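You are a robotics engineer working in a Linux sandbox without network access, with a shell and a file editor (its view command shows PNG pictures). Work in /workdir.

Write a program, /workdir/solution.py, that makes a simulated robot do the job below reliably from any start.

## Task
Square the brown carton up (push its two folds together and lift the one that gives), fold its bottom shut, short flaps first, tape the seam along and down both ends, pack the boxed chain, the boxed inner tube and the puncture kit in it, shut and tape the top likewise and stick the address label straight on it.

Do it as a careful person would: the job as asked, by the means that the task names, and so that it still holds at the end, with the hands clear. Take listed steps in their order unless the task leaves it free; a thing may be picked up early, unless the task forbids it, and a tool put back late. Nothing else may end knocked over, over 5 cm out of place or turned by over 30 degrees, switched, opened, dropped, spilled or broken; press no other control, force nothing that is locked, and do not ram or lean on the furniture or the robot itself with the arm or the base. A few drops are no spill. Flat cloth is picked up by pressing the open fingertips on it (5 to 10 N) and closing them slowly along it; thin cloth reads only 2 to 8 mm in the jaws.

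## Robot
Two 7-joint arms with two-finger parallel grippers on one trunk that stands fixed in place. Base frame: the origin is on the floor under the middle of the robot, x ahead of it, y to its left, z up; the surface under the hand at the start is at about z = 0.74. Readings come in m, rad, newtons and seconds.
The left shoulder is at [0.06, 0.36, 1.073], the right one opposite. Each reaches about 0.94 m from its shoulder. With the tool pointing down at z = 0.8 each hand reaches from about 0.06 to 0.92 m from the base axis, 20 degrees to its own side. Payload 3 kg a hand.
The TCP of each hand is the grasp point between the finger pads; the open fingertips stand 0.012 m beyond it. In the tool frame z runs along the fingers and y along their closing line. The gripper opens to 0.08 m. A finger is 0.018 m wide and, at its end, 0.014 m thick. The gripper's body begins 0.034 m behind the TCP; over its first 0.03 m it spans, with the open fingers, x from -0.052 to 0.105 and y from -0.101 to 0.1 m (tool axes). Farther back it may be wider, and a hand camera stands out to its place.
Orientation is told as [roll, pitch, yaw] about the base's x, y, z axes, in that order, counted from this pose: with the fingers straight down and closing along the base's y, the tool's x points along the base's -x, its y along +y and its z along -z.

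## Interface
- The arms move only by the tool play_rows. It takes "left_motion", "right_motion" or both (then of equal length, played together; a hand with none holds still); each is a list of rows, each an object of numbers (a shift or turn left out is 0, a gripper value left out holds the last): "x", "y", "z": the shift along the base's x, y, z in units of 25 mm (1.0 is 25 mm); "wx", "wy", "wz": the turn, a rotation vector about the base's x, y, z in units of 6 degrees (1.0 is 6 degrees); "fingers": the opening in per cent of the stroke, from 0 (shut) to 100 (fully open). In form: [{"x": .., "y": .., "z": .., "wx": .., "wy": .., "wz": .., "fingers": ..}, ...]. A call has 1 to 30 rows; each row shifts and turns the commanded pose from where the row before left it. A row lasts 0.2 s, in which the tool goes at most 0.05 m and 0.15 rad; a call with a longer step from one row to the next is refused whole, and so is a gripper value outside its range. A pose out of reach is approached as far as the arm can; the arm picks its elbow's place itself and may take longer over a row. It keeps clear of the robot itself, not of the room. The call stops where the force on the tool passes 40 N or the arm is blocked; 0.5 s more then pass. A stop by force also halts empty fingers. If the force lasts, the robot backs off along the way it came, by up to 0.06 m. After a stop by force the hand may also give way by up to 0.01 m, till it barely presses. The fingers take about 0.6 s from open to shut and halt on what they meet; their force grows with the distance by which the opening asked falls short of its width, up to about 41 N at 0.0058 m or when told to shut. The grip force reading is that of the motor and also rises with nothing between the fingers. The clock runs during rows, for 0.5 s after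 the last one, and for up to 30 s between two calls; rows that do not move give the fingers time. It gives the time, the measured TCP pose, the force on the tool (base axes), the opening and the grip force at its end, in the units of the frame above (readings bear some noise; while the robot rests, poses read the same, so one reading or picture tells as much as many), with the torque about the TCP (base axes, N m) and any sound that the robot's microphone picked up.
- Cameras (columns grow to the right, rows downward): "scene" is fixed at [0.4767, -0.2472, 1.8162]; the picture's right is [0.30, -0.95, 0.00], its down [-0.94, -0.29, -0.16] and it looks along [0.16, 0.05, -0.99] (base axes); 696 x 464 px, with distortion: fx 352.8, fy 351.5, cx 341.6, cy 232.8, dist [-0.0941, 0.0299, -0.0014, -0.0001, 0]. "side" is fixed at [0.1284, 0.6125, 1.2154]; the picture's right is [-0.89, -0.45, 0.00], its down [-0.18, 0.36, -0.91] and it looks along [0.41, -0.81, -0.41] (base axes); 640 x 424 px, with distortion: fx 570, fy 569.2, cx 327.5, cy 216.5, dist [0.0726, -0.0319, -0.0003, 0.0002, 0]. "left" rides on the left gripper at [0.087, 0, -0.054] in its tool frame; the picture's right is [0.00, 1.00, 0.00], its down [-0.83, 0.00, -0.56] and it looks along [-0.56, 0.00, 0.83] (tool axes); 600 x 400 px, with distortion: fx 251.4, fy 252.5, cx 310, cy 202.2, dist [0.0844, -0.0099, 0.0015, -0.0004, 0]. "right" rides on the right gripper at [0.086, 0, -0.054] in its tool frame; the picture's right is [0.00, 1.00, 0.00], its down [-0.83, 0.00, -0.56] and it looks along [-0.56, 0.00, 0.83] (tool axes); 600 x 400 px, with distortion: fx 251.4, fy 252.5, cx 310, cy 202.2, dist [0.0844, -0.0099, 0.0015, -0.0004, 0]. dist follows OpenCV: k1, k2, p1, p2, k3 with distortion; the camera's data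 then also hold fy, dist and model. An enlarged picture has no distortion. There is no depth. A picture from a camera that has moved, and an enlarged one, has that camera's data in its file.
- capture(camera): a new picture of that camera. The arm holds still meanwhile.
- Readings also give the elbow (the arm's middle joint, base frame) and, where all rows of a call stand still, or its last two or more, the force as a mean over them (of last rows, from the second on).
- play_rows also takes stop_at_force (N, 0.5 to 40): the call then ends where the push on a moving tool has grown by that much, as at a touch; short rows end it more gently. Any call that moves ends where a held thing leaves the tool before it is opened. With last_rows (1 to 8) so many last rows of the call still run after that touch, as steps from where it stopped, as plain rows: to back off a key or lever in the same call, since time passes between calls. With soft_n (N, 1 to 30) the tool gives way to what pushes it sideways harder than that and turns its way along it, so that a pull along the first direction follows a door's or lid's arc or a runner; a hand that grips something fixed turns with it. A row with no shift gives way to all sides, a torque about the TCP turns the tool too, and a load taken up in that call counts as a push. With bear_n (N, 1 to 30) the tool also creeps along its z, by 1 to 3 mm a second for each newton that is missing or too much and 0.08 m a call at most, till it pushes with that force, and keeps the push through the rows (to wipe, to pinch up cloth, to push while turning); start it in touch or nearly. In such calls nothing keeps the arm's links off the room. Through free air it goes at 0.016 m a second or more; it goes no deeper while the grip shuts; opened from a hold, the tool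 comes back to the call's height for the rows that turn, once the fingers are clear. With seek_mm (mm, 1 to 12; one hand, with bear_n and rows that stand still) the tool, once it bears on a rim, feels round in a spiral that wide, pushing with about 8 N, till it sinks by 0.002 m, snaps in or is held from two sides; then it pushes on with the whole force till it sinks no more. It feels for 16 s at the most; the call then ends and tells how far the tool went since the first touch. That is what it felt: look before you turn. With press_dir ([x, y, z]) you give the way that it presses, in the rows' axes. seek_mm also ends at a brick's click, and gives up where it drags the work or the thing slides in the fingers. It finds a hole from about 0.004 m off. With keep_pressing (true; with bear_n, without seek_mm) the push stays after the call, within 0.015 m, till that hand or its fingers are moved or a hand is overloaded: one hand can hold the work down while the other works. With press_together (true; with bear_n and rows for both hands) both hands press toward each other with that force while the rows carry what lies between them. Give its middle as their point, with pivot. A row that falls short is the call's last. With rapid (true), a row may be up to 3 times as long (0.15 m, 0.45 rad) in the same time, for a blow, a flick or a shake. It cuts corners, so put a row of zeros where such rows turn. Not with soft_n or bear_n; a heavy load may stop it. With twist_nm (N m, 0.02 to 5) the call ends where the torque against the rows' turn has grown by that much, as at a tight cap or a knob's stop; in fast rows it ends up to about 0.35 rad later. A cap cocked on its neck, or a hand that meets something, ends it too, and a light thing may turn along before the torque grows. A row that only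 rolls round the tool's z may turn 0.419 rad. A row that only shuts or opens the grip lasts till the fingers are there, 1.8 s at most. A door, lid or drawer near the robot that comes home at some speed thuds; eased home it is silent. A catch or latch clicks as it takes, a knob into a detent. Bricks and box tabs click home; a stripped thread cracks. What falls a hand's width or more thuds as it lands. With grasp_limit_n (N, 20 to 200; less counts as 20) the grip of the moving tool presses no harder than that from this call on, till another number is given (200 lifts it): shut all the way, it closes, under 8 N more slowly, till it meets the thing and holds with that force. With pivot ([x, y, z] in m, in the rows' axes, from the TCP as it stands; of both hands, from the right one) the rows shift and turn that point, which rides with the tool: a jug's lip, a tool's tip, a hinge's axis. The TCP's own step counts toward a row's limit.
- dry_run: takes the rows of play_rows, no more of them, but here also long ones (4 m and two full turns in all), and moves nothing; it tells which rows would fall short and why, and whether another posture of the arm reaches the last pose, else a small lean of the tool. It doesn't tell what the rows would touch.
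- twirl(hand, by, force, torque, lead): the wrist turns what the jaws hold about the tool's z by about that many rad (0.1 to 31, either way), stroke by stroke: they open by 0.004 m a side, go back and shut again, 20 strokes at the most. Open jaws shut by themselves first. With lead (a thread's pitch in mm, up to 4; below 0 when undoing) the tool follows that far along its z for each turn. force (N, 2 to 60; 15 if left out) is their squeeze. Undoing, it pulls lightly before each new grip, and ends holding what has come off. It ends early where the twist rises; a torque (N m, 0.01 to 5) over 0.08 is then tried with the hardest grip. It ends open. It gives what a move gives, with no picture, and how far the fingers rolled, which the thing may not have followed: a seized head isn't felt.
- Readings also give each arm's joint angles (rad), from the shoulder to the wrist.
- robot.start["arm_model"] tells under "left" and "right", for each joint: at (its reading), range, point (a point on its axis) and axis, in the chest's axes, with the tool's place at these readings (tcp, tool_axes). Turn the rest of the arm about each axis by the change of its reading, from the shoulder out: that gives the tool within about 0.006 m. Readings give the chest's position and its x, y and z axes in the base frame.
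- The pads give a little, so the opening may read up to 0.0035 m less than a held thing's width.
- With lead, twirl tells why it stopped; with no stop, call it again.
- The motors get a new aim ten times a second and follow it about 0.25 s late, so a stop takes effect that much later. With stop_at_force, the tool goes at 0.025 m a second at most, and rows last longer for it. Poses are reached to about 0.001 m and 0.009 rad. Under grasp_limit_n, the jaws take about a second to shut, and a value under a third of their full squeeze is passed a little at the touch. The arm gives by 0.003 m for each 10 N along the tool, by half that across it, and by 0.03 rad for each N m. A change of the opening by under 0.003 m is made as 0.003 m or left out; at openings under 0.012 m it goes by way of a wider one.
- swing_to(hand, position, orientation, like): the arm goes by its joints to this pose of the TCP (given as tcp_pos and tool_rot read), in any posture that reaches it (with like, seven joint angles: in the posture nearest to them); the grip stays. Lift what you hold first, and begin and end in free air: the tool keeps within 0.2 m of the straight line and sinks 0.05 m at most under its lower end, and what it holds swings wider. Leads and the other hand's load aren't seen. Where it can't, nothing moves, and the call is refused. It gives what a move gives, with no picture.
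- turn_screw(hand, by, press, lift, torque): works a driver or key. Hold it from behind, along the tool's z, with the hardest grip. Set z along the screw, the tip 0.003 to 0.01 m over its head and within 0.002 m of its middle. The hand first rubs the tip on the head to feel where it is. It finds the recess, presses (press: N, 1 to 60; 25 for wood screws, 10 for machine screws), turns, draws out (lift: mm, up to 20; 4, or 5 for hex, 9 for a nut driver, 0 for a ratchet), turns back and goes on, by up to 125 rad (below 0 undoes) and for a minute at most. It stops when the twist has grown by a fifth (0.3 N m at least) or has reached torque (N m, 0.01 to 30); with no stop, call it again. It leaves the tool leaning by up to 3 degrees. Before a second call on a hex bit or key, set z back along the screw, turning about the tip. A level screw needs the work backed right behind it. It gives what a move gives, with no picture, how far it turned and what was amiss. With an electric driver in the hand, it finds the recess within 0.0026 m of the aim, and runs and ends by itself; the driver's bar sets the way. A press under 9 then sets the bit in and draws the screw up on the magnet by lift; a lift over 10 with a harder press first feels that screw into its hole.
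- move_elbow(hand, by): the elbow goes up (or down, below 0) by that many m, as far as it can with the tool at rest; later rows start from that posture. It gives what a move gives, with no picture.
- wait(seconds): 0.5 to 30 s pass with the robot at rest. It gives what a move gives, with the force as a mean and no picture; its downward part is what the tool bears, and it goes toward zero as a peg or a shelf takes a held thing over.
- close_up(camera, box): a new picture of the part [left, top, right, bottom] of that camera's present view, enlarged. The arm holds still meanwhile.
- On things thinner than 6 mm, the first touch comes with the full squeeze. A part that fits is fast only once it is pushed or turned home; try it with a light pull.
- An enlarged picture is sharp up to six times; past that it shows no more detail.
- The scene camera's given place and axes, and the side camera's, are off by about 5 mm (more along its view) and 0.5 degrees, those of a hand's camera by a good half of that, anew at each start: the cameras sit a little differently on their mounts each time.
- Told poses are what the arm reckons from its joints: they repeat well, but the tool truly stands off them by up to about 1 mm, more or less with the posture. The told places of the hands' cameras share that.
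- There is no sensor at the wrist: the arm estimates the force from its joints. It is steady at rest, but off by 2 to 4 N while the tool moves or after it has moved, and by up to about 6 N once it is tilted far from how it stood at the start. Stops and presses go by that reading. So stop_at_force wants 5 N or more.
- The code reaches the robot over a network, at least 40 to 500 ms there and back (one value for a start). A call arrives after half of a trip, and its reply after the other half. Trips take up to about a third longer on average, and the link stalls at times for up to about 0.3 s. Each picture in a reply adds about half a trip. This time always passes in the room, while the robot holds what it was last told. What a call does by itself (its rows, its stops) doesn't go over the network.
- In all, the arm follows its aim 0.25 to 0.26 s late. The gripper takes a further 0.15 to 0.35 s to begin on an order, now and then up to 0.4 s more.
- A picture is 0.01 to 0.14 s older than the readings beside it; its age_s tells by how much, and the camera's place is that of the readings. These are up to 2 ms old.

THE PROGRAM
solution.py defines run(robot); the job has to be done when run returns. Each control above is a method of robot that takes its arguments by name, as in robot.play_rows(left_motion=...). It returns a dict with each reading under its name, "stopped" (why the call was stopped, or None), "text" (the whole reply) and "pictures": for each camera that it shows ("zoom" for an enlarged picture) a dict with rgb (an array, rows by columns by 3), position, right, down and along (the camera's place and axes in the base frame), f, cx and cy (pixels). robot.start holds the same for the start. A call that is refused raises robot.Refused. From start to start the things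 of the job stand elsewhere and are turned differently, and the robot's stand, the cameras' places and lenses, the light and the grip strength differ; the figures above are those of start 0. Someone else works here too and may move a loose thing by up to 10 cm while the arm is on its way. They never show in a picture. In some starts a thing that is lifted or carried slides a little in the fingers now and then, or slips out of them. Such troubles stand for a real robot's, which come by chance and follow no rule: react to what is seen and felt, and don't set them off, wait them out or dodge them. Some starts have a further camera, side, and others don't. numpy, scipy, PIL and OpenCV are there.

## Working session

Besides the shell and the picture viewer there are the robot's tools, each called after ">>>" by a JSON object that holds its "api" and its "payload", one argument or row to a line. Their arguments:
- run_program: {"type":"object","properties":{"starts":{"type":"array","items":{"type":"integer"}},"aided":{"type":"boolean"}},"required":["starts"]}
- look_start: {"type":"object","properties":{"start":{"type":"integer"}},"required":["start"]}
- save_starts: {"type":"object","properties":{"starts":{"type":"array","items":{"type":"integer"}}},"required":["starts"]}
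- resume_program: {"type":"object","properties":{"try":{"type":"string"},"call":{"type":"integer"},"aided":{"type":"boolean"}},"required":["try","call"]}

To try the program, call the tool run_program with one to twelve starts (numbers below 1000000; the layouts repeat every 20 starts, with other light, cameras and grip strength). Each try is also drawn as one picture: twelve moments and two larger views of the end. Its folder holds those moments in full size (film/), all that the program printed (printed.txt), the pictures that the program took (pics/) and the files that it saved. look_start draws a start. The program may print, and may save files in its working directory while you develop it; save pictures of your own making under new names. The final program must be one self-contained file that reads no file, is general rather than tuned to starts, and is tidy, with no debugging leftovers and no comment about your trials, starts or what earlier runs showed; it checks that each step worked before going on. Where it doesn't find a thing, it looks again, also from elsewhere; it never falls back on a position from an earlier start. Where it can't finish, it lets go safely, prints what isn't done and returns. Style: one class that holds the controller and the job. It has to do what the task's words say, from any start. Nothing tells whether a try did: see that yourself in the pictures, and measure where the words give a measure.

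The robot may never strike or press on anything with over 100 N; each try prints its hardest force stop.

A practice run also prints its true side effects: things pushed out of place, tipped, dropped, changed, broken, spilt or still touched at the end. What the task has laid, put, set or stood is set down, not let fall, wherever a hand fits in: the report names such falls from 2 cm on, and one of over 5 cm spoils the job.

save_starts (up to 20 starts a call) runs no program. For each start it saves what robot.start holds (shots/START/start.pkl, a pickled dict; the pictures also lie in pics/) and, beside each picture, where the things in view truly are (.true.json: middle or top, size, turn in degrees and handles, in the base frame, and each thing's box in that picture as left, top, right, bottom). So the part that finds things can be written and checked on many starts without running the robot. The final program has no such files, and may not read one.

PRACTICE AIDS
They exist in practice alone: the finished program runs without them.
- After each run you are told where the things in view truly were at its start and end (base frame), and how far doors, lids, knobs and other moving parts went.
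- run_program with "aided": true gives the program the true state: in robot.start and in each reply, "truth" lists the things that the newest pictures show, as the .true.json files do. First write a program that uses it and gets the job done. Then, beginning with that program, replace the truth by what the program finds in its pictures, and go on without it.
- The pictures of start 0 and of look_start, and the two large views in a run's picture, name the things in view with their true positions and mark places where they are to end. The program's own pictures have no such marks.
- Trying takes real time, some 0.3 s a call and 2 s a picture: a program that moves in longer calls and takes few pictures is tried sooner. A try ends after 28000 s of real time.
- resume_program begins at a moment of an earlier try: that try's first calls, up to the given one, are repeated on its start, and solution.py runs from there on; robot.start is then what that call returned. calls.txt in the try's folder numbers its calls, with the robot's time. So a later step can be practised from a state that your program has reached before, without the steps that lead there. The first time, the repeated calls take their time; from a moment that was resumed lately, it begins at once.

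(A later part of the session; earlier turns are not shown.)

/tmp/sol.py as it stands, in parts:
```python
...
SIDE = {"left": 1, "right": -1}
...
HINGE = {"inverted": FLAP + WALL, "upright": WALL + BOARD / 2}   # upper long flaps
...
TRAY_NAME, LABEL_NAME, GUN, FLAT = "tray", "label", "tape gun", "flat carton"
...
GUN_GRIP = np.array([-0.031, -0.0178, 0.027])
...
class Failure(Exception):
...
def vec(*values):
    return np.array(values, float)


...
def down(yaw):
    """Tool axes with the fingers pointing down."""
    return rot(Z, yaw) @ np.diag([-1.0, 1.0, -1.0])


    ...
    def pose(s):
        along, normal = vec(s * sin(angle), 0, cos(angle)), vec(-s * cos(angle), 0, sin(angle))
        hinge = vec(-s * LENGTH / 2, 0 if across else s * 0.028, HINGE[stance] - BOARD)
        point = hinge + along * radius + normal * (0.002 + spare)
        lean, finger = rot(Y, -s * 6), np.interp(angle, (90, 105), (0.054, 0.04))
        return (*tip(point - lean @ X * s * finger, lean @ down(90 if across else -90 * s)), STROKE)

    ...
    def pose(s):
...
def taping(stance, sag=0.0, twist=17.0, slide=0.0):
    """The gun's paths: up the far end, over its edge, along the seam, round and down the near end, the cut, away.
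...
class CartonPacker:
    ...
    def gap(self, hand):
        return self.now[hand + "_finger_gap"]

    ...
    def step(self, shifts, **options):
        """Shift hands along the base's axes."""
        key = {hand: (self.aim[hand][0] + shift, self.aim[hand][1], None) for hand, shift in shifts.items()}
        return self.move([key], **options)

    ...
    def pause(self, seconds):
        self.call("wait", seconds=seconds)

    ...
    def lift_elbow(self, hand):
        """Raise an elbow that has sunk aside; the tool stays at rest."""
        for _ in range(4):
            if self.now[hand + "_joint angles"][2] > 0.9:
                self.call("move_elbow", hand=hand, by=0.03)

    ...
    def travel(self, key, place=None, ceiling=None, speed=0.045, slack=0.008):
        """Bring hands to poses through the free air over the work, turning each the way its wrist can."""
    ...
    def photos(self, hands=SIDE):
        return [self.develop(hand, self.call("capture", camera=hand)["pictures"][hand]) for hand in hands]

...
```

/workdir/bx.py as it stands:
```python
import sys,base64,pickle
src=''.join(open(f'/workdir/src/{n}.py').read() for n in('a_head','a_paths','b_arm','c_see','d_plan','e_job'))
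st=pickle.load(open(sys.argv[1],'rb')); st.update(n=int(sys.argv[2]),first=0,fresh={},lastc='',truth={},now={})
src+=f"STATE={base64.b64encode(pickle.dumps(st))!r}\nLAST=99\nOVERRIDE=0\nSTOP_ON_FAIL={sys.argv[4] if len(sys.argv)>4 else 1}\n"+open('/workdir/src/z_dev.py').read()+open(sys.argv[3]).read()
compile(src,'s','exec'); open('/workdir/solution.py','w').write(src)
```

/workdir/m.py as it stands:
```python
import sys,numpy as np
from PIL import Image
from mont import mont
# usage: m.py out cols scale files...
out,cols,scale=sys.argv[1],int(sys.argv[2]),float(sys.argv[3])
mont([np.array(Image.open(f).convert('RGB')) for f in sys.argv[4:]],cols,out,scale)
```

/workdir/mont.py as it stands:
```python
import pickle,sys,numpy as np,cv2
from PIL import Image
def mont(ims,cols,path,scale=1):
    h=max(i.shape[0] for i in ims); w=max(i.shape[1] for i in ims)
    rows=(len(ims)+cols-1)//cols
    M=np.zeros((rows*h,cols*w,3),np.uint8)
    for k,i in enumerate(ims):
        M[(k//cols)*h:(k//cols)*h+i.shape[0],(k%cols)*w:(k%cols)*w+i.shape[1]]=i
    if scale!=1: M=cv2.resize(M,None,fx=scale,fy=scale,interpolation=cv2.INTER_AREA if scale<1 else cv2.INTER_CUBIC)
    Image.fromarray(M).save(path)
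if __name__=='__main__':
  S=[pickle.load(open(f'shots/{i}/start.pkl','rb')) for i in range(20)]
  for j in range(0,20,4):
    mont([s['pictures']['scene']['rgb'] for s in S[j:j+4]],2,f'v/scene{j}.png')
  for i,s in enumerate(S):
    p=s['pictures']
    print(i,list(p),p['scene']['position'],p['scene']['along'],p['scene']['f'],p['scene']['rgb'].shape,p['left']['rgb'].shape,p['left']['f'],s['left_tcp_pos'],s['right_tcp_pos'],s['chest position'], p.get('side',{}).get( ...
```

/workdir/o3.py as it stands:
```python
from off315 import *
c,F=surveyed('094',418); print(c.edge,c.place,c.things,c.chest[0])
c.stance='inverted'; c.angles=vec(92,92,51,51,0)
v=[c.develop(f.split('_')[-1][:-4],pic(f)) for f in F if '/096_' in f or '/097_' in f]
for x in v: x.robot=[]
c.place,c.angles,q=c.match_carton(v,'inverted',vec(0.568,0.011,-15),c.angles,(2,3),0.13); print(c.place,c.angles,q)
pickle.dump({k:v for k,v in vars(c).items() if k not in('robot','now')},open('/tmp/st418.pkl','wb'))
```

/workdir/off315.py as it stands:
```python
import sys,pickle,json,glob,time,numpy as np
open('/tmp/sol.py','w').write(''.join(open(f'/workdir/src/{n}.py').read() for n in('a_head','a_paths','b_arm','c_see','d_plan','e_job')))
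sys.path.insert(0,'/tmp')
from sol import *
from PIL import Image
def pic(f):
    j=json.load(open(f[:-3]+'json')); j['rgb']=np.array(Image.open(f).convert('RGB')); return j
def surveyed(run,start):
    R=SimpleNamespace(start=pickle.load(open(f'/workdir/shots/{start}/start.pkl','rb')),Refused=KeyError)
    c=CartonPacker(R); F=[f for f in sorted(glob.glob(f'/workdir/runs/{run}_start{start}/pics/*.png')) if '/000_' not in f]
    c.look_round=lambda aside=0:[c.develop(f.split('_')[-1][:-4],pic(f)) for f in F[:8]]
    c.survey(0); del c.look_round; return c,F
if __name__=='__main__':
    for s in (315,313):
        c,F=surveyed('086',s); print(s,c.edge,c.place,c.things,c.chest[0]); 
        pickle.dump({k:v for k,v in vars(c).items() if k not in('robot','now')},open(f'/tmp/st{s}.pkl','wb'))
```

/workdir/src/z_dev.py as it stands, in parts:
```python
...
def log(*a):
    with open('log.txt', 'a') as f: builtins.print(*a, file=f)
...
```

```bash
cd /workdir; sed -i "s#'/096_' in f or '/097_' in f#'/110_' in f or '/111_' in f#" o3.py; python3 o3.py | tail -1
cat > x1.py <<'E'

def show(d,tag):
    r=d.call('capture',camera='scene'); T={t['name']:t for t in r.get('truth') or []}; g=T.get('red tape gun')
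    p,ax=d.pose('right')
    log(tag,'t',d.now['time'],'tcp',np.round(p,3),'gap',d.gap('right'),'grip',d.now['right_gripper_force'],'F',d.now['right_force'],'gun',g and (g['centre'],g['yaw'],g['tilt'],g.get('handles'),np.round((vec(*g['centre'])-p)@ax*1000)))
def experiment(d):
    d.aim={h:d.pose(h) for h in SIDE}; d.stepno=5
    d.load={'right':(GUN,(GUN_GRIP,down(0)))}
    orig=d.call
    def call(control,**a):
        r=orig(control,**a)
        if control!='capture':
            T={t['name']:t for t in r.get('truth') or []}; g=T.get('red tape gun'); p,ax=d.pose('right')
            log(' ',d.n,control,'t',r['time'],'gap',d.gap('right'),'grip',r['right_gripper_force'],'F',r['right_force'],np.round(p,3),g and (g['centre'],g['tilt'],np.round((vec(*g['centre'])-p)@ax*1000)),r.get('stopped'),[l for l in r['text'].splitlines() if 'heard' in l])
        return r
    d.call=call
    log(d.now['right_gripper_force'],d.gap('right'))
    top=HINGE['inverted']+.002
    d.step({'right':Z*0.04})
    d.travel(taping('inverted').far_end[0],d.place,top+0.02,0.025)
    d.lift_elbow('right')
    d.photos(['right'])
    d.pause(2)
    show(d,'end')
E
python3 bx.py /tmp/st418.pkl 111 x1.py
```

```text
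[ 5.74300000e-01 -1.06000000e-02 -1.07450821e+01] [92.         92.         53.14285714 91.71428571  0.        ] 0.28315471283319593
```

>>> {"api": "resume_program", "payload": {
  "try": "094_start418",
  "call": 111,
  "aided": true
}}

```text
start 418: the program ran to its end; ended at 293 s after 9 calls; force stops 0; side effects: parcel back bottom is still touched; parcel front bottom is still touched; picture: runs/096_start418/film.png
truly, at the start (base frame, m): brown carton middle [0.52, -0.026, 0.742], turned -85.0 degrees; boxed chain middle [0.491, 0.268, 0.757], turned 9.0 degrees; brown carton inside top [0.48, -0.029, 0.818], turned -85.0 degrees; boxed inner tube middle [0.479, 0.347, 0.766], turned 9.0 degrees; puncture kit middle [0.503, 0.189, 0.756], turned 9.0 degrees; address label middle [0.715, -0.259, 0.815], turned -114.0 degrees; brown carton back top flap middle [0.616, -0.168, 0.751], turned to 0.0 degrees (shut 90.0, open 0.0); brown carton back wall middle [0.533, -0.175, 0.751], turned to 178.0 degrees (shut 90.0, open 0.0); brown carton right top flap middle [0.615, -0.203, 0.744], turned to -0.0 degrees (shut 90.0, open 0.0); brown carton right wall middle [0.536, -0.21, 0.744], turned to 2.0 degrees (shut 90.0, open 0.0); order tray middle [0.491, 0.268, 0.747], turned -81.0 degrees; brown carton back bottom flap middle [0.449, -0.182, 0.751], turned to 0.0 degrees (shut 90.0, open 0.0); brown carton front top flap middle [0.603, -0.019, 0.742], turned to 0.0 degrees (shut 90.0, open 0.0); brown carton right bottom flap middle [0.456, -0.217, 0.744], turned to -0.0 degrees (shut 90.0, open 0.0); brown carton left top flap middle [0.596, 0.016, 0.748], turned to 0.0 degrees (shut 90.0, open 0.0); brown carton left wall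 middle [0.517, 0.009, 0.748], turned to 2.0 degrees (shut 90.0, open 0.0)
truly, at the end (base frame, m): brown carton middle [0.592, 0.063, 0.861], turned 170.0 degrees; boxed chain middle [0.491, 0.268, 0.757], turned 9.0 degrees; brown carton inside top [0.578, -0.013, 0.901], turned 170.0 degrees; boxed inner tube middle [0.479, 0.347, 0.766], turned 9.0 degrees; puncture kit middle [0.503, 0.189, 0.756], turned 9.0 degrees; address label middle [0.715, -0.259, 0.815], turned -114.0 degrees; brown carton right bottom flap middle [0.502, -0.001, 0.903], turned to 90.6 degrees (shut 90.0, open 0.0); brown carton back bottom flap middle [0.565, -0.05, 0.907], turned to 90.1 degrees (shut 90.0, open 0.0); brown carton front bottom flap middle [0.585, 0.025, 0.907], turned to 90.3 degrees (shut 90.0, open 0.0); brown carton right wall middle [0.465, 0.008, 0.861], turned to 87.4 degrees (shut 90.0, open 0.0); brown carton back wall middle [0.558, -0.087, 0.861], turned to 92.6 degrees (shut 90.0, open 0.0); brown carton left bottom flap middle [0.648, -0.024, 0.903], turned to 90.0 degrees (shut 90.0, open 0.0); brown carton right top flap middle [0.465, 0.008, 0.781], turned to 0.0 degrees (shut 90.0, open 0.0); brown carton back top flap middle [0.558, -0.087, 0.778], turned to 0.9 degrees (shut 90.0, open 0.0); brown carton front top flap middle [0.592, 0.062, 0.778], turned to 0.6 degrees (shut 90.0, open 0.0); brown carton left wall middle [0.685, -0.033, 0.861], turned to 87.4 degrees (shut 90.0, open 0.0)
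truly, parts that move: brown carton back top flap turns from 90 (shut) to 0 (open) degrees: 0 at the start, -0.1 to 1.7 on the way, 0.9 at the end; brown carton back wall turns from 90 (shut) to 0 (open) degrees: 178 at the start, 45 to 178 on the way, 92.6 at the end; brown carton right top flap turns from 90 (shut) to 0 (open) degrees: -0 at the start, -0 to -0 on the way, 0 at the end; brown carton right wall turns from 90 (shut) to 0 (open) degrees: 2 at the start, 2 to 135 on the way, 87.4 at the end; brown carton back bottom flap turns from 90 (shut) to 0 (open) degrees: 0 at the start, -1.9 to 90.1 on the way, 90.1 at the end; brown carton front top flap turns from 90 (shut) to 0 (open) degrees: 0 at the start, -0.3 to 0.7 on the way, 0.6 at the end; brown carton right bottom flap turns from 90 (shut) to 0 (open) degrees: -0 at the start, -0 to 150.5 on the way, 90.6 at the end; brown carton left top flap turns from 90 (shut) to 0 (open) degrees: 0 at the start, 0 to 0 on the way, 0 at the end
```

```bash
cd /workdir; cat runs/096_start418/log.txt; ls runs/096_start418/pics runs/096_start418/film
```

```text
21.9 0.022
  112 play_rows t 278.7 gap 0.022 grip 22.1 F [-1.2, -0.1, -4.7] [ 0.463 -0.481  0.806] ([0.472, -0.516, 0.808], 1, array([-32.,  17.,  -2.])) None []
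   gun 113 [136  39] p0 tw0 F[-1. -6.] L10 
  113 play_rows t 285.4 gap 0.022 grip 21.9 F [-0.5, 2.8, -5.8] [ 0.74  -0.06   1.121] ([0.756, -0.068, 1.09], 88, array([-31.,  18.,  -2.])) None []
   gun 114 [144  41] p0 tw0 F[-1. -6.] L10 
  114 play_rows t 286.2 gap 0.022 grip 22.4 F [-0.5, 1.2, -5.5] [ 0.751 -0.042  1.123] ([0.768, -0.048, 1.092], 93, array([-31.,  18.,  -2.])) None []
   gun 115 [144  41] p0 tw0 F[-1. -5.] L10 
  115 play_rows t 287.2 gap 0.022 grip 21.8 F [-0.8, 2.1, -5.2] [ 0.752 -0.042  1.123] ([0.768, -0.048, 1.092], 92, array([-31.,  17.,  -2.])) None []
   text 116 lift_elbow: heard: thud
  116 move_elbow t 288.3 gap 0.0 grip 17.1 F [-1.1, 1.6, -2.5] [ 0.751 -0.042  1.123] None None ['heard: thud']
  117 move_elbow t 289.6 gap 0.0 grip 17.1 F [-1.4, 1.2, -2.4] [ 0.751 -0.042  1.123] None None []
  119 wait t 292.4 gap 0.0 grip 17.6 F [-1.0, 1.3, -2.3] [ 0.751 -0.043  1.123] None None []
end t 292.4 tcp [ 0.751 -0.043  1.123] gap 0.0 grip 17.6 F [-1.0, 1.3, -2.3] gun None
END call 120 t292 real 21
runs/096_start418/film:
00_0s.png
01_18s.png
02_55s.png
03_80s.png
04_94s.png
05_115s.png
06_132s.png
07_163s.png
08_208s.png
09_246s.png
10_276s.png
11_293s.png

runs/096_start418/pics:
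144_right.json
144_right.png
147_scene.json
147_scene.png
```

```bash
cd /workdir; python3 - <<'E'
s=open('x1.py').read()
s=s.replace("""    d.lift_elbow('right')
    d.photos(['right'])
    d.pause(2)
""","""    for _ in range(4): d.pause(0.5)
    d.lift_elbow('right')
    d.pause(1)
""")
open('x2.py','w').write(s)
E
python3 bx.py /tmp/st418.pkl 111 x2.py
```

```text
(no output)
```

>>> {"api": "resume_program", "payload": {
  "try": "094_start418",
  "call": 111,
  "aided": true
}}

```text
start 418: the program ran to its end; ended at 296 s after 12 calls; force stops 0; side effects: parcel back bottom is still touched; parcel front bottom is still touched; parcel gun is still touched; picture: runs/097_start418/film.png
truly, at the start (base frame, m): brown carton middle [0.52, -0.026, 0.742], turned -85.0 degrees; boxed chain middle [0.491, 0.268, 0.757], turned 9.0 degrees; brown carton inside top [0.48, -0.029, 0.818], turned -85.0 degrees; boxed inner tube middle [0.479, 0.347, 0.766], turned 9.0 degrees; puncture kit middle [0.503, 0.189, 0.756], turned 9.0 degrees; address label middle [0.715, -0.259, 0.815], turned -114.0 degrees; brown carton back top flap middle [0.616, -0.168, 0.751], turned to 0.0 degrees (shut 90.0, open 0.0); brown carton back wall middle [0.533, -0.175, 0.751], turned to 178.0 degrees (shut 90.0, open 0.0); brown carton right top flap middle [0.615, -0.203, 0.744], turned to -0.0 degrees (shut 90.0, open 0.0); brown carton right wall middle [0.536, -0.21, 0.744], turned to 2.0 degrees (shut 90.0, open 0.0); order tray middle [0.491, 0.268, 0.747], turned -81.0 degrees; brown carton back bottom flap middle [0.449, -0.182, 0.751], turned to 0.0 degrees (shut 90.0, open 0.0); brown carton front top flap middle [0.603, -0.019, 0.742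], turned to 0.0 degrees (shut 90.0, open 0.0); brown carton right bottom flap middle [0.456, -0.217, 0.744], turned to -0.0 degrees (shut 90.0, open 0.0); brown carton left top flap middle [0.596, 0.016, 0.748], turned to 0.0 degrees (shut 90.0, open 0.0); brown carton left wall middle [0.517, 0.009, 0.748], turned to 2.0 degrees (shut 90.0, open 0.0)
truly, at the end (base frame, m): brown carton middle [0.592, 0.063, 0.861], turned 170.0 degrees; boxed chain middle [0.491, 0.268, 0.757], turned 9.0 degrees; brown carton inside top [0.578, -0.013, 0.901], turned 170.0 degrees; boxed inner tube middle [0.479, 0.347, 0.766], turned 9.0 degrees; puncture kit middle [0.503, 0.189, 0.756], turned 9.0 degrees; address label middle [0.715, -0.259, 0.815], turned -114.0 degrees; brown carton right bottom flap middle [0.502, -0.001, 0.903], turned to 90.6 degrees (shut 90.0, open 0.0); red tape gun middle [0.768, -0.049, 1.093], turned 124.0 degrees; brown carton back bottom flap middle [0.565, -0.05, 0.907], turned to 90.1 degrees (shut 90.0, open 0.0); brown carton front bottom flap middle [0.585, 0.025, 0.907], turned to 90.3 degrees (shut 90.0, open 0.0); brown carton right wall middle [0.465, 0.008, 0.861], turned to 87.4 degrees (shut 90.0, open 0.0); brown carton back wall middle [0.558, -0.087, 0.861], turned to 92.6 degrees (shut 90.0, open 0.0); brown carton left bottom flap middle [0.648, -0.024, 0.903], turned to 90.0 degrees (shut 90.0, open 0.0); brown carton right top flap middle [0.465, 0.008, 0.781], turned to 0.0 degrees (shut 90.0, open 0.0); brown carton back top flap middle [0.558, -0.087, 0.778], turned to 0.9 degrees (shut 90.0, open 0.0); brown carton front top flap middle [0.592, 0.062, 0.778], turned to 0.6 degrees (shut 90.0, open 0.0)
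truly, parts that move: brown carton back top flap turns from 90 (shut) to 0 (open) degrees: 0 at the start, 0 to 1 on the way, 0.9 at the end; brown carton back wall turns from 90 (shut) to 0 (open) degrees: 178 at the start, 92.6 to 178 on the way, 92.6 at the end; brown carton right top flap turns from 90 (shut) to 0 (open) degrees: -0 at the start, -0 to -0 on the way, 0 at the end; brown carton right wall turns from 90 (shut) to 0 (open) degrees: 2 at the start, 2 to 87.4 on the way, 87.4 at the end; brown carton back bottom flap turns from 90 (shut) to 0 (open) degrees: 0 at the start, 0 to 90.1 on the way, 90.1 at the end; brown carton front top flap turns from 90 (shut) to 0 (open) degrees: 0 at the start, 0 to 0.6 on the way, 0.6 at the end; brown carton right bottom flap turns from 90 (shut) to 0 (open) degrees: -0 at the start, -0 to 90.6 on the way, 90.6 at the end; brown carton left top flap turns from 90 (shut) to 0 (open) degrees: 0 at the start, 0 to 0 on the way, 0 at the end
```

```bash
cd /workdir; cat runs/097_start418/log.txt
```

```text
21.9 0.022
  112 play_rows t 278.7 gap 0.022 grip 22.1 F [-1.2, -0.1, -4.7] [ 0.463 -0.481  0.806] ([0.472, -0.516, 0.808], 1, array([-32.,  17.,  -2.])) None []
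  113 play_rows t 285.4 gap 0.022 grip 21.9 F [-0.6, 2.4, -5.6] [ 0.739 -0.06   1.121] ([0.756, -0.069, 1.09], 86, array([-31.,  18.,  -3.])) None []
  114 play_rows t 286.2 gap 0.022 grip 22.4 F [-0.8, 2.2, -4.5] [ 0.752 -0.043  1.123] ([0.768, -0.05, 1.093], 90, array([-30.,  18.,  -4.])) None []
  115 play_rows t 287.2 gap 0.022 grip 21.8 F [-0.8, 2.5, -5.0] [ 0.751 -0.043  1.123] ([0.768, -0.049, 1.093], 90, array([-30.,  18.,  -3.])) None []
  116 wait t 288.3 gap 0.022 grip 22.2 F [-1.0, 2.6, -5.0] [ 0.751 -0.043  1.123] ([0.768, -0.049, 1.092], 90, array([-31.,  18.,  -3.])) None []
  117 wait t 289.4 gap 0.022 grip 21.9 F [-0.9, 2.2, -5.0] [ 0.751 -0.043  1.123] ([0.768, -0.049, 1.092], 90, array([-31.,  18.,  -3.])) None []
  118 wait t 290.5 gap 0.022 grip 21.7 F [-0.9, 2.3, -5.0] [ 0.751 -0.043  1.123] ([0.768, -0.049, 1.092], 90, array([-31.,  18.,  -3.])) None []
  119 wait t 291.6 gap 0.022 grip 21.7 F [-0.7, 2.5, -5.1] [ 0.751 -0.043  1.123] ([0.768, -0.049, 1.092], 90, array([-31.,  18.,  -3.])) None []
  120 move_elbow t 292.7 gap 0.022 grip 22.2 F [-1.1, 2.3, -5.1] [ 0.75  -0.041  1.124] ([0.768, -0.048, 1.093], 90, array([-31.,  19.,  -3.])) None []
  121 move_elbow t 294.0 gap 0.022 grip 22.4 F [-2.2, 3.0, -6.2] [ 0.751 -0.042  1.123] ([0.769, -0.049, 1.093], 90, array([-30.,  19.,  -3.])) None []
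  122 wait t 295.6 gap 0.022 grip 22.7 F [-1.7, 2.6, -6.2] [ 0.751 -0.042  1.123] ([0.768, -0.049, 1.093], 90, array([-30.,  18.,  -3.])) None []
end t 295.6 tcp [ 0.751 -0.042  1.123] gap 0.022 grip 22.7 F [-1.7, 2.6, -6.2] gun ([0.768, -0.049, 1.093], 124.0, 90, [[0.752, -0.047, 1.186]], array([-30.,  18.,  -3.]))
END call 123 t296 real 35
```

```bash
cd /workdir; python3 - <<'E'
s=open('x1.py').read()
s=s.replace("""    d.lift_elbow('right')
    d.photos(['right'])
    d.pause(2)
""","""    for dz in (-0.01,0.01,-0.01,0.01): d.step({'right':Z*dz})
    d.lift_elbow('right')
    d.pause(1)
""")
open('x2.py','w').write(s)
E
python3 bx.py /tmp/st418.pkl 111 x2.py; grep -l "SLIDE\|held thing left" runs/*/log.txt | head -40; grep -h "SLIDE\|held thing left" runs/0[5-9]*/log.txt | cut -c1-170 | head -30
```

```text
runs/051_start0/log.txt
runs/051_start10/log.txt
runs/051_start5/log.txt
runs/051_start7/log.txt
runs/052_start10/log.txt
runs/056_start7/log.txt
runs/057_start10/log.txt
runs/058_start0/log.txt
runs/058_start1/log.txt
runs/058_start2/log.txt
runs/058_start3/log.txt
runs/058_start4/log.txt
runs/058_start5/log.txt
runs/058_start6/log.txt
runs/058_start8/log.txt
runs/059_start0/log.txt
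runs/059_start11/log.txt
runs/059_start9/log.txt
runs/061_start1/log.txt
runs/061_start9/log.txt
runs/062_start1/log.txt
runs/062_start9/log.txt
runs/067_start9/log.txt
runs/068_start9/log.txt
runs/069_start9/log.txt
runs/070_start22/log.txt
runs/070_start23/log.txt
runs/070_start25/log.txt
runs/070_start28/log.txt
runs/070_start31/log.txt
runs/072_start39/log.txt
runs/081_start105/log.txt
runs/081_start201/log.txt
runs/081_start210/log.txt
runs/083_start302/log.txt
   SLIDE 26 tape gun [-38.1  17.1  -3.   22. ] -> [-39.1  17.2  -2.6  42. ] yaw -88.0 tilt 0
   SLIDE 116 tape gun [-39.6  17.6  -1.   22. ] -> [-39.9  17.2  -1.8  42. ] yaw -88.0 tilt 0
   SLIDE 26 tape gun [-40.7  17.2  -1.1  22.1] -> [-40.1  17.1  -3.   42. ] yaw -102.0 tilt 0
   SLIDE 112 tape gun [-39.   17.    0.5  22.1] -> [-36.6  17.8   8.7  22.1] yaw 84.0 tilt 107
   SLIDE 121 tape gun [-36.6  17.8   8.7  22.1] -> [-39.1  18.5   0.8  22.4] yaw 0.0 tilt 93
   SLIDE 129 tape gun [-39.1  18.5   0.8  22.4] -> [-38.   17.   11.2  22.1] yaw -102.0 tilt 18
   SLIDE 130 tape gun [-38.   17.   11.2  22.1] -> [-39.9  16.3   5.9  22.1] yaw -102.0 tilt 9
   SLIDE 132 tape gun [-39.9  16.3   5.9  22.1] -> [-40.3  17.1  -0.5  22.1] yaw -102.0 tilt 0
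   SLIDE 133 tape gun [-40.3  17.1  -0.5  22.1] -> [-40.4  17.   -0.4  42. ] yaw -102.0 tilt 0
   SLIDE 26 tape gun [-38.7  17.2   0.1  22. ] -> [-38.8  17.3   0.1  42. ] yaw -86.0 tilt 0
   SLIDE 118 tape gun [-41.5  17.6  -1.9  22. ] -> [-41.6  17.1  -1.5  41.9] yaw -87.0 tilt 0
   SLIDE 26 tape gun [-40.8  17.   -0.3  22. ] -> [-41.5  17.   -0.3  41.8] yaw -79.0 tilt 0
   SLIDE 132 tape gun [-40.2  16.9  -2.3  22. ] -> [-40.9  17.1  -1.5  41.8] yaw -79.0 tilt 0
   SLIDE 12 tape gun [-38.5  16.8   9.3  22.1] -> [-40.2  17.3   1.7  22.1] yaw -102.0 tilt 4
   SLIDE 14 tape gun [-40.2  17.3   1.7  22.1] -> [-40.2  17.3  -1.3  42. ] yaw -102.0 tilt 0
   SLIDE 29 tape gun [-33.6  17.1  -1.6  22.1] -> [-33.1  16.9  -1.4  42. ] yaw -102.0 tilt 0
   SLIDE 44 tape gun [-36.   17.   -0.6  22.1] -> [-35.1  17.3  -0.7  42. ] yaw -102.0 tilt 0
   SLIDE 120 tape gun [-32.9  17.   -2.7  22. ] -> [-31.4  21.7  -2.7  24.2] yaw -91.0 tilt 74
   SLIDE 123 tape gun [-31.4  21.7  -2.7  24.2] -> [-30.2  25.5  -2.4  27.3] yaw -91.0 tilt 74
   SLIDE 130 tape gun [-30.2  25.5  -2.4  27.3] -> [-34.3  22.7  -1.7  24.6] yaw -90.0 tilt 74
   SLIDE 132 tape gun [-34.3  22.7  -1.7  24.6] -> [-37.8  19.2  -1.7  22.9] yaw -90.0 tilt 75
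   SLIDE 137 tape gun [-37.8  19.2  -1.7  22.9] -> [-38.8  17.1  -7.7  22. ] yaw -91.0 tilt 66
   SLIDE 161 tape gun [-38.8  17.1  -7.7  22. ] -> [-39.5  16.6   3.7  22. ] yaw -79.0 tilt 7
   SLIDE 117 tape gun [-29.5  16.4  -2.7  22.1] -> [-27.9  20.8  -3.   23.8] yaw -179.0 tilt 90
   SLIDE 118 tape gun [-27.9  20.8  -3.   23.8] -> [-27.6  24.7  -2.5  26.3] yaw 100.0 tilt 93
   SLIDE 119 tape gun [-27.6  24.7  -2.5  26.3] -> [-28.6  27.6  -2.   28.8] yaw 99.0 tilt 94
   SLIDE 125 tape gun [-28.6  27.6  -2.   28.8] -> [-33.3  24.3  -0.6  25.5] yaw 89.0 tilt 94
   SLIDE 126 tape gun [-33.3  24.3  -0.6  25.5] -> [-39.5  17.5  -0.6  22.1] yaw 81.0 tilt 95
   SLIDE 130 tape gun [-39.5  17.5  -0.6  22.1] -> [-35.9  15.7  -1.2  22.7] yaw 123.0 tilt 94
   SLIDE 135 tape gun [-35.9  15.7  -1.2  22.7] -> [-38.1  12.5  -1.6  24.4] yaw -4.0 tilt 91
```

>>> {"api": "resume_program", "payload": {
  "try": "094_start418",
  "call": 111,
  "aided": true
}}

```text
start 418: the program ran to its end; ended at 295 s after 12 calls; force stops 0; side effects: parcel back bottom is still touched; parcel front bottom is still touched; parcel gun is still touched; picture: runs/098_start418/film.png
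truly, at the start (base frame, m): brown carton middle [0.52, -0.026, 0.742], turned -85.0 degrees; boxed chain middle [0.491, 0.268, 0.757], turned 9.0 degrees; brown carton inside top [0.48, -0.029, 0.818], turned -85.0 degrees; boxed inner tube middle [0.479, 0.347, 0.766], turned 9.0 degrees; puncture kit middle [0.503, 0.189, 0.756], turned 9.0 degrees; address label middle [0.715, -0.259, 0.815], turned -114.0 degrees; brown carton back top flap middle [0.616, -0.168, 0.751], turned to 0.0 degrees (shut 90.0, open 0.0); brown carton back wall middle [0.533, -0.175, 0.751], turned to 178.0 degrees (shut 90.0, open 0.0); brown carton right top flap middle [0.615, -0.203, 0.744], turned to -0.0 degrees (shut 90.0, open 0.0); brown carton right wall middle [0.536, -0.21, 0.744], turned to 2.0 degrees (shut 90.0, open 0.0); order tray middle [0.491, 0.268, 0.747], turned -81.0 degrees; brown carton back bottom flap middle [0.449, -0.182, 0.751], turned to 0.0 degrees (shut 90.0, open 0.0); brown carton front top flap middle [0.603, -0.019, 0.742], turned to 0.0 degrees (shut 90.0, open 0.0); brown carton right bottom flap middle [0.456, -0.217, 0.744], turned to -0.0 degrees (shut 90.0, open 0.0); brown carton left top flap middle [0.596, 0.016, 0.748], turned to 0.0 degrees (shut 90.0, open 0.0); brown carton left wall middle [0.517, 0.009, 0.748], turned to 2.0 degrees (shut 90.0, open 0.0)
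truly, at the end (base frame, m): brown carton middle [0.592, 0.063, 0.861], turned 170.0 degrees; boxed chain middle [0.491, 0.268, 0.757], turned 9.0 degrees; brown carton inside top [0.578, -0.013, 0.901], turned 170.0 degrees; boxed inner tube middle [0.479, 0.347, 0.766], turned 9.0 degrees; puncture kit middle [0.503, 0.189, 0.756], turned 9.0 degrees; address label middle [0.715, -0.259, 0.815], turned -114.0 degrees; brown carton right bottom flap middle [0.502, -0.001, 0.903], turned to 90.6 degrees (shut 90.0, open 0.0); red tape gun middle [0.768, -0.049, 1.093], turned 125.0 degrees; brown carton back bottom flap middle [0.565, -0.05, 0.907], turned to 90.1 degrees (shut 90.0, open 0.0); brown carton front bottom flap middle [0.585, 0.025, 0.907], turned to 90.3 degrees (shut 90.0, open 0.0); brown carton right wall middle [0.465, 0.008, 0.861], turned to 87.4 degrees (shut 90.0, open 0.0); brown carton back wall middle [0.558, -0.087, 0.861], turned to 92.6 degrees (shut 90.0, open 0.0); brown carton left bottom flap middle [0.648, -0.024, 0.903], turned to 90.0 degrees (shut 90.0, open 0.0); brown carton right top flap middle [0.465, 0.008, 0.781], turned to 0.0 degrees (shut 90.0, open 0.0); brown carton back top flap middle [0.558, -0.087, 0.778], turned to 0.9 degrees (shut 90.0, open 0.0); brown carton front top flap middle [0.592, 0.062, 0.778], turned to 0.5 degrees (shut 90.0, open 0.0)
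truly, parts that move: brown carton back top flap turns from 90 (shut) to 0 (open) degrees: 0 at the start, 0 to 1 on the way, 0.9 at the end; brown carton back wall turns from 90 (shut) to 0 (open) degrees: 178 at the start, 92.6 to 178 on the way, 92.6 at the end; brown carton right top flap turns from 90 (shut) to 0 (open) degrees: -0 at the start, -0 to -0 on the way, 0 at the end; brown carton right wall turns from 90 (shut) to 0 (open) degrees: 2 at the start, 2 to 87.4 on the way, 87.4 at the end; brown carton back bottom flap turns from 90 (shut) to 0 (open) degrees: 0 at the start, 0 to 90.1 on the way, 90.1 at the end; brown carton front top flap turns from 90 (shut) to 0 (open) degrees: 0 at the start, 0 to 0.6 on the way, 0.5 at the end; brown carton right bottom flap turns from 90 (shut) to 0 (open) degrees: -0 at the start, -0 to 90.6 on the way, 90.6 at the end; brown carton left top flap turns from 90 (shut) to 0 (open) degrees: 0 at the start, 0 to 0 on the way, 0 at the end
```

```bash
cd /workdir; cat runs/098_start418/log.txt
```

```text
21.9 0.022
  112 play_rows t 278.7 gap 0.022 grip 22.1 F [-1.2, -0.1, -4.7] [ 0.463 -0.481  0.806] ([0.472, -0.516, 0.808], 1, array([-32.,  17.,  -2.])) None []
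  113 play_rows t 285.4 gap 0.022 grip 21.9 F [-0.6, 2.4, -5.6] [ 0.739 -0.06   1.121] ([0.756, -0.069, 1.09], 86, array([-31.,  18.,  -3.])) None []
  114 play_rows t 286.2 gap 0.022 grip 22.4 F [-1.0, 1.7, -4.9] [ 0.752 -0.043  1.123] ([0.768, -0.05, 1.093], 90, array([-30.,  18.,  -4.])) None []
  115 play_rows t 287.2 gap 0.022 grip 22.3 F [-0.7, 2.3, -5.3] [ 0.752 -0.042  1.123] ([0.768, -0.049, 1.092], 90, array([-31.,  18.,  -3.])) None []
  116 play_rows t 288.0 gap 0.022 grip 22.1 F [-0.6, 1.7, -6.6] [ 0.751 -0.042  1.113] ([0.768, -0.049, 1.083], 90, array([-30.,  18.,  -4.])) None []
  117 play_rows t 288.8 gap 0.022 grip 22.4 F [-0.9, 1.6, -7.4] [ 0.751 -0.042  1.122] ([0.768, -0.049, 1.092], 90, array([-30.,  18.,  -3.])) None []
  118 play_rows t 289.7 gap 0.022 grip 22.3 F [-1.1, 1.3, -6.0] [ 0.752 -0.043  1.113] ([0.769, -0.049, 1.082], 90, array([-31.,  18.,  -3.])) None []
  119 play_rows t 290.5 gap 0.022 grip 21.9 F [-0.5, 1.8, -7.6] [ 0.751 -0.042  1.123] ([0.768, -0.049, 1.092], 90, array([-31.,  18.,  -3.])) None []
  120 move_elbow t 291.6 gap 0.022 grip 22.3 F [0.5, 1.8, -7.0] [ 0.751 -0.042  1.123] ([0.768, -0.049, 1.092], 90, array([-31.,  18.,  -4.])) None []
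  121 move_elbow t 292.9 gap 0.022 grip 22.4 F [0.4, 2.2, -6.6] [ 0.751 -0.042  1.123] ([0.768, -0.049, 1.093], 90, array([-30.,  18.,  -4.])) None []
  122 wait t 294.4 gap 0.022 grip 22.7 F [0.4, 1.9, -6.6] [ 0.751 -0.042  1.123] ([0.768, -0.049, 1.093], 90, array([-30.,  18.,  -3.])) None []
end t 294.4 tcp [ 0.751 -0.042  1.123] gap 0.022 grip 22.7 F [0.4, 1.9, -6.6] gun ([0.768, -0.049, 1.093], 125.0, 90, [[0.752, -0.047, 1.186]], array([-30.,  18.,  -3.]))
END call 123 t294 real 41
```

```bash
cd /workdir; python3 bx.py /tmp/st418.pkl 111 x1.py; grep -h -B3 -A3 "held thing left" runs/07*/log.txt runs/08*/log.txt | cut -c1-150 | head -70
```

```text
   room 1.00 ('left', 0)
   rec[250] boxed chain (0.447,0.175,5.7) q0.65 err [ 0.2  1.7 -0.3]
   rec[252] boxed chain (0.447,0.174,5.7) q0.69 err [ 0.2  1.  -0.3]
   stop call 255 step: stopped in row 4 (left hand): the held thing left the tool; the commanded pose is now the measured one
   FAIL stopped in row 4 (left hand): the held thing left the tool; the commanded pose is now the  ['__call__:1740', 'f:1856', 'pack:1583', 'put_in:15
   see[262] upright r0.018 (0.622,-0.143,-26.7) [ -2   1 -79 -78   4] q0.34 dguess [0 0 0] | err [0.5 0.5 0.3] true [  0.  -0. -78. -78.  -3.] 7s
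[12] pack the boxed chain call 262 t651 real 1012 retry
   see[266] upright r0.018 (0.623,-0.143,-26.7) [ -2   1 -79 -78   4] q0.34 dguess [1 0 0] | err [1.2 0.5 0.3] true [  0.  -0. -78. -78.  -3.] 2s
--
   rec[278] tape gun (0.506,-0.453,-93.1) q0.55 err [ 0.9 13.5 -0.1]
   NOT staying tape gun
   rec[280] tape gun (0.505,-0.466,-93.9) q0.56 err [-0.4  1.2 -0.9]
   stop call 285 travel: stopped in row 9 (right hand): the held thing left the tool; the commanded pose is now the measured one
   FAIL stopped in row 9 (right hand): the held thing left the tool; the commanded pose is now the ['__call__:1740', 'f:1856', 'tape:1512', 'run_tape:
   ~moved red tape gun [0.505, -0.467, 0.808] y-94.0 -> [0.527, -0.391, 0.769] y-89.0 t0 call 288
   swing 292 left -> [ 0.5 -0.  -0.   2.1  0.2  0.8 -0.8]
   see[295] upright r0.018 (0.621,-0.050,-20.2) [87 87 37 41  0] q0.33 dguess [-6  3  0] | err [ 1.2 -1.5  0.8] true [87. 87. 38. 37. -1.] 5s
--
   room 1.00 
   rec[279] tape gun (0.553,-0.455,-85.1) q0.57 err [-0.5  0.1 -0.1]
   rec[281] tape gun (0.553,-0.454,-84.6) q0.44 err [0.2 0.8 0.4]
   stop call 284 step: stopped in row 4 (right hand): the held thing left the tool; the commanded pose is now the measured one
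   FAIL stopped in row 4 (right hand): the held thing left the tool; the commanded pose is now the ['__call__:1763', 'f:1879', 'tape:1532', 'run_tape:
   see[292] upright r0.018 (0.626,-0.095,-11.6) [86 86 37 38  3] q0.36 dguess [-5  2  0] | err [-0.5  1.4 -0.6] true [88. 88. 37. 37. -2.] 16s
[15] tape the top call 292 t714 real 1246 retry
   see[296] upright r0.018 (0.626,-0.095,-11.6) [86 86 37 38  3] q0.35 dguess [0 0 0] | err [-0.5  1.4 -0.6] true [88. 88. 37. 37. -2.] 3s
--
   room 1.00 ('right', 180)
   rec[196] boxed chain (0.637,0.222,-4.2) q0.56 err [-0.7  0.2 -0.2]
   rec[198] boxed chain (0.638,0.222,-4.2) q0.62 err [-0.  -0.5 -0.2]
   stop call 201 step: stopped in row 4 (right hand): the held thing left the tool; the commanded pose is now the measured one
   FAIL stopped in row 4 (right hand): the held thing left the tool; the commanded pose is now the ['__call__:1774', 'f:1890', 'pack:1612', 'put_in:16
   see[208] upright r0.018 (0.687,-0.068,-3.3) [ -1   2 -79 -78   1] q0.37 dguess [1 0 0] | err [ 2.1 -0.8  0.7] true [ -0.   1. -79. -78.  -2.] 18s
[10] pack the boxed chain call 208 t518 real 925 retry
   see[212] upright r0.018 (0.686,-0.068,-3.6) [ -1   2 -79 -78   1] q0.37 dguess [-1  0  0] | err [ 1.4 -0.8  0.4] true [ -0.   1. -79. -78.  -2.] 9s
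--
   gun 363 [-187   37] p-23 tw-2 F[-2. -3.] L11 
   gun 365 [59 57] p-0 tw-0 F[-3. -3.] L1 
   ~moved red tape gun [0.6, -0.49, 0.965] y-102.0 -> [0.596, -0.461, 0.769] y-102.0 t0 call 367
   stop call 367 travel: stopped in row 5 (right hand): the held thing left the tool; the commanded pose is now the measured one
   text 367 travel: heard: thud
   FAIL stopped in row 5 (right hand): the held thing left the tool; the commanded pose is now the ['__call__:1774', 'f:1890', 'tape:1541', 'run_tape:
   swing 372 left -> [-0.  -0.7 -0.   2.7 -0.   1.2 -1.1]
   see[377] upright r0.018 (0.618,-0.160,-23.8) [90 90 90 90  1] q0.31 dguess [1 0 1] | err [-0.7 -0.9  0.2] true [90. 90. 90. 90. -1.] 3s
      former upright (0.618,-0.160,-24.1) q0.25
--
   rec[168] boxed chain (0.548,0.210,0.9) q0.55 err [-0.2 -0.4 -0.1]
   rec[170] boxed chain (0.548,0.210,1.6) q0.62 err [-0.2 -0.4  0.6]
   ~moved boxed chain [0.548, 0.21, 0.797] y1.0 -> [0.547, 0.212, 0.757] y4.0 t0 call 174
   stop call 174 travel: stopped in row 3 (right hand): the held thing left the tool; the commanded pose is now the measured one
   FAIL stopped in row 3 (right hand): the held thing left the tool; the commanded pose is now the ['__call__:1774', 'f:1890', 'pack:1612', 'put_in:16
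   see[181] upright r0.018 (0.657,-0.059,-0.6) [  2   2 -78 -78   0] q0.39 dguess [1 1 0] | err [-0.7  0.8  0.4] true [  0.   1. -79. -78.  -3.] 4s
[10] pack the boxed chain call 181 t475 real 493 retry
   see[185] upright r0.018 (0.657,-0.059,-0.8) [  2   2 -78 -78   0] q0.37 dguess [0 0 0] | err [-0.7  0.8  0.2] true [  0.   1. -79. -78.  -3.] 1s
```

>>> {"api": "resume_program", "payload": {
  "try": "094_start418",
  "call": 111,
  "aided": true
}}

```text
start 418: the program ran to its end; ended at 293 s after 9 calls; force stops 0; side effects: parcel back bottom is still touched; parcel front bottom is still touched; parcel gun is still touched; picture: runs/099_start418/film.png
truly, at the start (base frame, m): brown carton middle [0.52, -0.026, 0.742], turned -85.0 degrees; boxed chain middle [0.491, 0.268, 0.757], turned 9.0 degrees; brown carton inside top [0.48, -0.029, 0.818], turned -85.0 degrees; boxed inner tube middle [0.479, 0.347, 0.766], turned 9.0 degrees; puncture kit middle [0.503, 0.189, 0.756], turned 9.0 degrees; address label middle [0.715, -0.259, 0.815], turned -114.0 degrees; brown carton back top flap middle [0.616, -0.168, 0.751], turned to 0.0 degrees (shut 90.0, open 0.0); brown carton back wall middle [0.533, -0.175, 0.751], turned to 178.0 degrees (shut 90.0, open 0.0); brown carton right top flap middle [0.615, -0.203, 0.744], turned to -0.0 degrees (shut 90.0, open 0.0); brown carton right wall middle [0.536, -0.21, 0.744], turned to 2.0 degrees (shut 90.0, open 0.0); order tray middle [0.491, 0.268, 0.747], turned -81.0 degrees; brown carton back bottom flap middle [0.449, -0.182, 0.751], turned to 0.0 degrees (shut 90.0, open 0.0); brown carton front top flap middle [0.603, -0.019, 0.742], turned to 0.0 degrees (shut 90.0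, open 0.0); brown carton right bottom flap middle [0.456, -0.217, 0.744], turned to -0.0 degrees (shut 90.0, open 0.0); brown carton left top flap middle [0.596, 0.016, 0.748], turned to 0.0 degrees (shut 90.0, open 0.0); brown carton left wall middle [0.517, 0.009, 0.748], turned to 2.0 degrees (shut 90.0, open 0.0)
truly, at the end (base frame, m): brown carton middle [0.592, 0.063, 0.861], turned 170.0 degrees; boxed chain middle [0.491, 0.268, 0.757], turned 9.0 degrees; brown carton inside top [0.578, -0.013, 0.901], turned 170.0 degrees; boxed inner tube middle [0.479, 0.347, 0.766], turned 9.0 degrees; puncture kit middle [0.503, 0.189, 0.756], turned 9.0 degrees; address label middle [0.715, -0.259, 0.815], turned -114.0 degrees; brown carton right bottom flap middle [0.502, -0.001, 0.903], turned to 90.6 degrees (shut 90.0, open 0.0); red tape gun middle [0.768, -0.049, 1.092], turned 124.0 degrees; brown carton back bottom flap middle [0.565, -0.05, 0.907], turned to 90.1 degrees (shut 90.0, open 0.0); brown carton front bottom flap middle [0.585, 0.025, 0.907], turned to 90.3 degrees (shut 90.0, open 0.0); brown carton right wall middle [0.465, 0.008, 0.861], turned to 87.4 degrees (shut 90.0, open 0.0); brown carton back wall middle [0.558, -0.087, 0.861], turned to 92.6 degrees (shut 90.0, open 0.0); brown carton left bottom flap middle [0.648, -0.024, 0.903], turned to 90.0 degrees (shut 90.0, open 0.0); brown carton right top flap middle [0.465, 0.008, 0.781], turned to 0.0 degrees (shut 90.0, open 0.0); brown carton back top flap middle [0.558, -0.087, 0.778], turned to 0.9 degrees (shut 90.0, open 0.0); brown carton front top flap middle [0.592, 0.062, 0.778], turned to 0.5 degrees (shut 90.0, open 0.0)
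truly, parts that move: brown carton back top flap turns from 90 (shut) to 0 (open) degrees: 0 at the start, 0 to 1 on the way, 0.9 at the end; brown carton back wall turns from 90 (shut) to 0 (open) degrees: 178 at the start, 92.6 to 178 on the way, 92.6 at the end; brown carton right top flap turns from 90 (shut) to 0 (open) degrees: -0 at the start, -0 to -0 on the way, 0 at the end; brown carton right wall turns from 90 (shut) to 0 (open) degrees: 2 at the start, 2 to 87.4 on the way, 87.4 at the end; brown carton back bottom flap turns from 90 (shut) to 0 (open) degrees: 0 at the start, 0 to 90.1 on the way, 90.1 at the end; brown carton front top flap turns from 90 (shut) to 0 (open) degrees: 0 at the start, 0 to 0.6 on the way, 0.5 at the end; brown carton right bottom flap turns from 90 (shut) to 0 (open) degrees: -0 at the start, -0 to 90.6 on the way, 90.6 at the end; brown carton left top flap turns from 90 (shut) to 0 (open) degrees: 0 at the start, 0 to 0 on the way, 0 at the end
```

```bash
cd /workdir; cat runs/099_start418/log.txt
```

```text
21.9 0.022
  112 play_rows t 278.7 gap 0.022 grip 22.1 F [-1.2, -0.1, -4.7] [ 0.463 -0.481  0.806] ([0.472, -0.516, 0.808], 1, array([-32.,  17.,  -2.])) None []
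  113 play_rows t 285.4 gap 0.022 grip 21.9 F [-0.6, 2.4, -5.6] [ 0.739 -0.06   1.121] ([0.756, -0.069, 1.09], 86, array([-31.,  18.,  -3.])) None []
  114 play_rows t 286.2 gap 0.022 grip 22.4 F [-0.8, 2.2, -4.5] [ 0.752 -0.043  1.123] ([0.768, -0.05, 1.093], 90, array([-30.,  18.,  -4.])) None []
  115 play_rows t 287.2 gap 0.022 grip 21.8 F [-0.8, 2.5, -5.0] [ 0.751 -0.043  1.123] ([0.768, -0.049, 1.093], 90, array([-30.,  18.,  -3.])) None []
  116 move_elbow t 288.4 gap 0.022 grip 21.8 F [-0.7, 1.7, -6.1] [ 0.752 -0.042  1.123] ([0.769, -0.049, 1.092], 90, array([-31.,  18.,  -3.])) None []
  117 move_elbow t 289.6 gap 0.022 grip 21.8 F [-1.4, 1.4, -6.0] [ 0.751 -0.042  1.123] ([0.768, -0.049, 1.093], 90, array([-30.,  18.,  -3.])) None []
  119 wait t 292.4 gap 0.022 grip 22.3 F [-1.2, 1.3, -5.9] [ 0.751 -0.043  1.123] ([0.768, -0.049, 1.092], 90, array([-31.,  18.,  -3.])) None []
end t 292.4 tcp [ 0.751 -0.043  1.123] gap 0.022 grip 22.3 F [-1.2, 1.3, -5.9] gun ([0.768, -0.049, 1.092], 124.0, 90, [[0.752, -0.047, 1.186]], array([-31.,  18.,  -3.]))
END call 120 t292 real 44
```

```bash
cd /workdir; stat -c '%y %n' runs/094_start41*/printed.txt runs/093_start310/printed.txt | cut -c12-19,36-; P=runs/094_start418/pics; python3 m.py v/a.png 2 1 $P/131_right.png $P/133_right.png $P/151_right.png $P/150_left.png; ls runs/094_start414/pics | grep png | tail -n +85 | head -24 | tr '\n' ' '
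```

```text
02:19:21 runs/094_start410/printed.txt
02:19:48 runs/094_start411/printed.txt
02:19:15 runs/094_start412/printed.txt
02:21:09 runs/094_start413/printed.txt
02:28:10 runs/094_start414/printed.txt
02:17:52 runs/094_start415/printed.txt
02:25:09 runs/094_start416/printed.txt
02:45:11 runs/094_start417/printed.txt
02:10:53 runs/094_start418/printed.txt
02:20:25 runs/094_start419/printed.txt
01:51:41 runs/093_start310/printed.txt
436_left.png 437_right.png 440_left.png 441_right.png 444_left.png 445_right.png 452_left.png 453_right.png 456_left.png 457_right.png 460_left.png 461_right.png 466_right.png 469_right.png 472_left.png 473_right.png 476_left.png 477_right.png 481_left.png 482_right.png 485_left.png 486_right.png 492_left.png 493_right.png 
```

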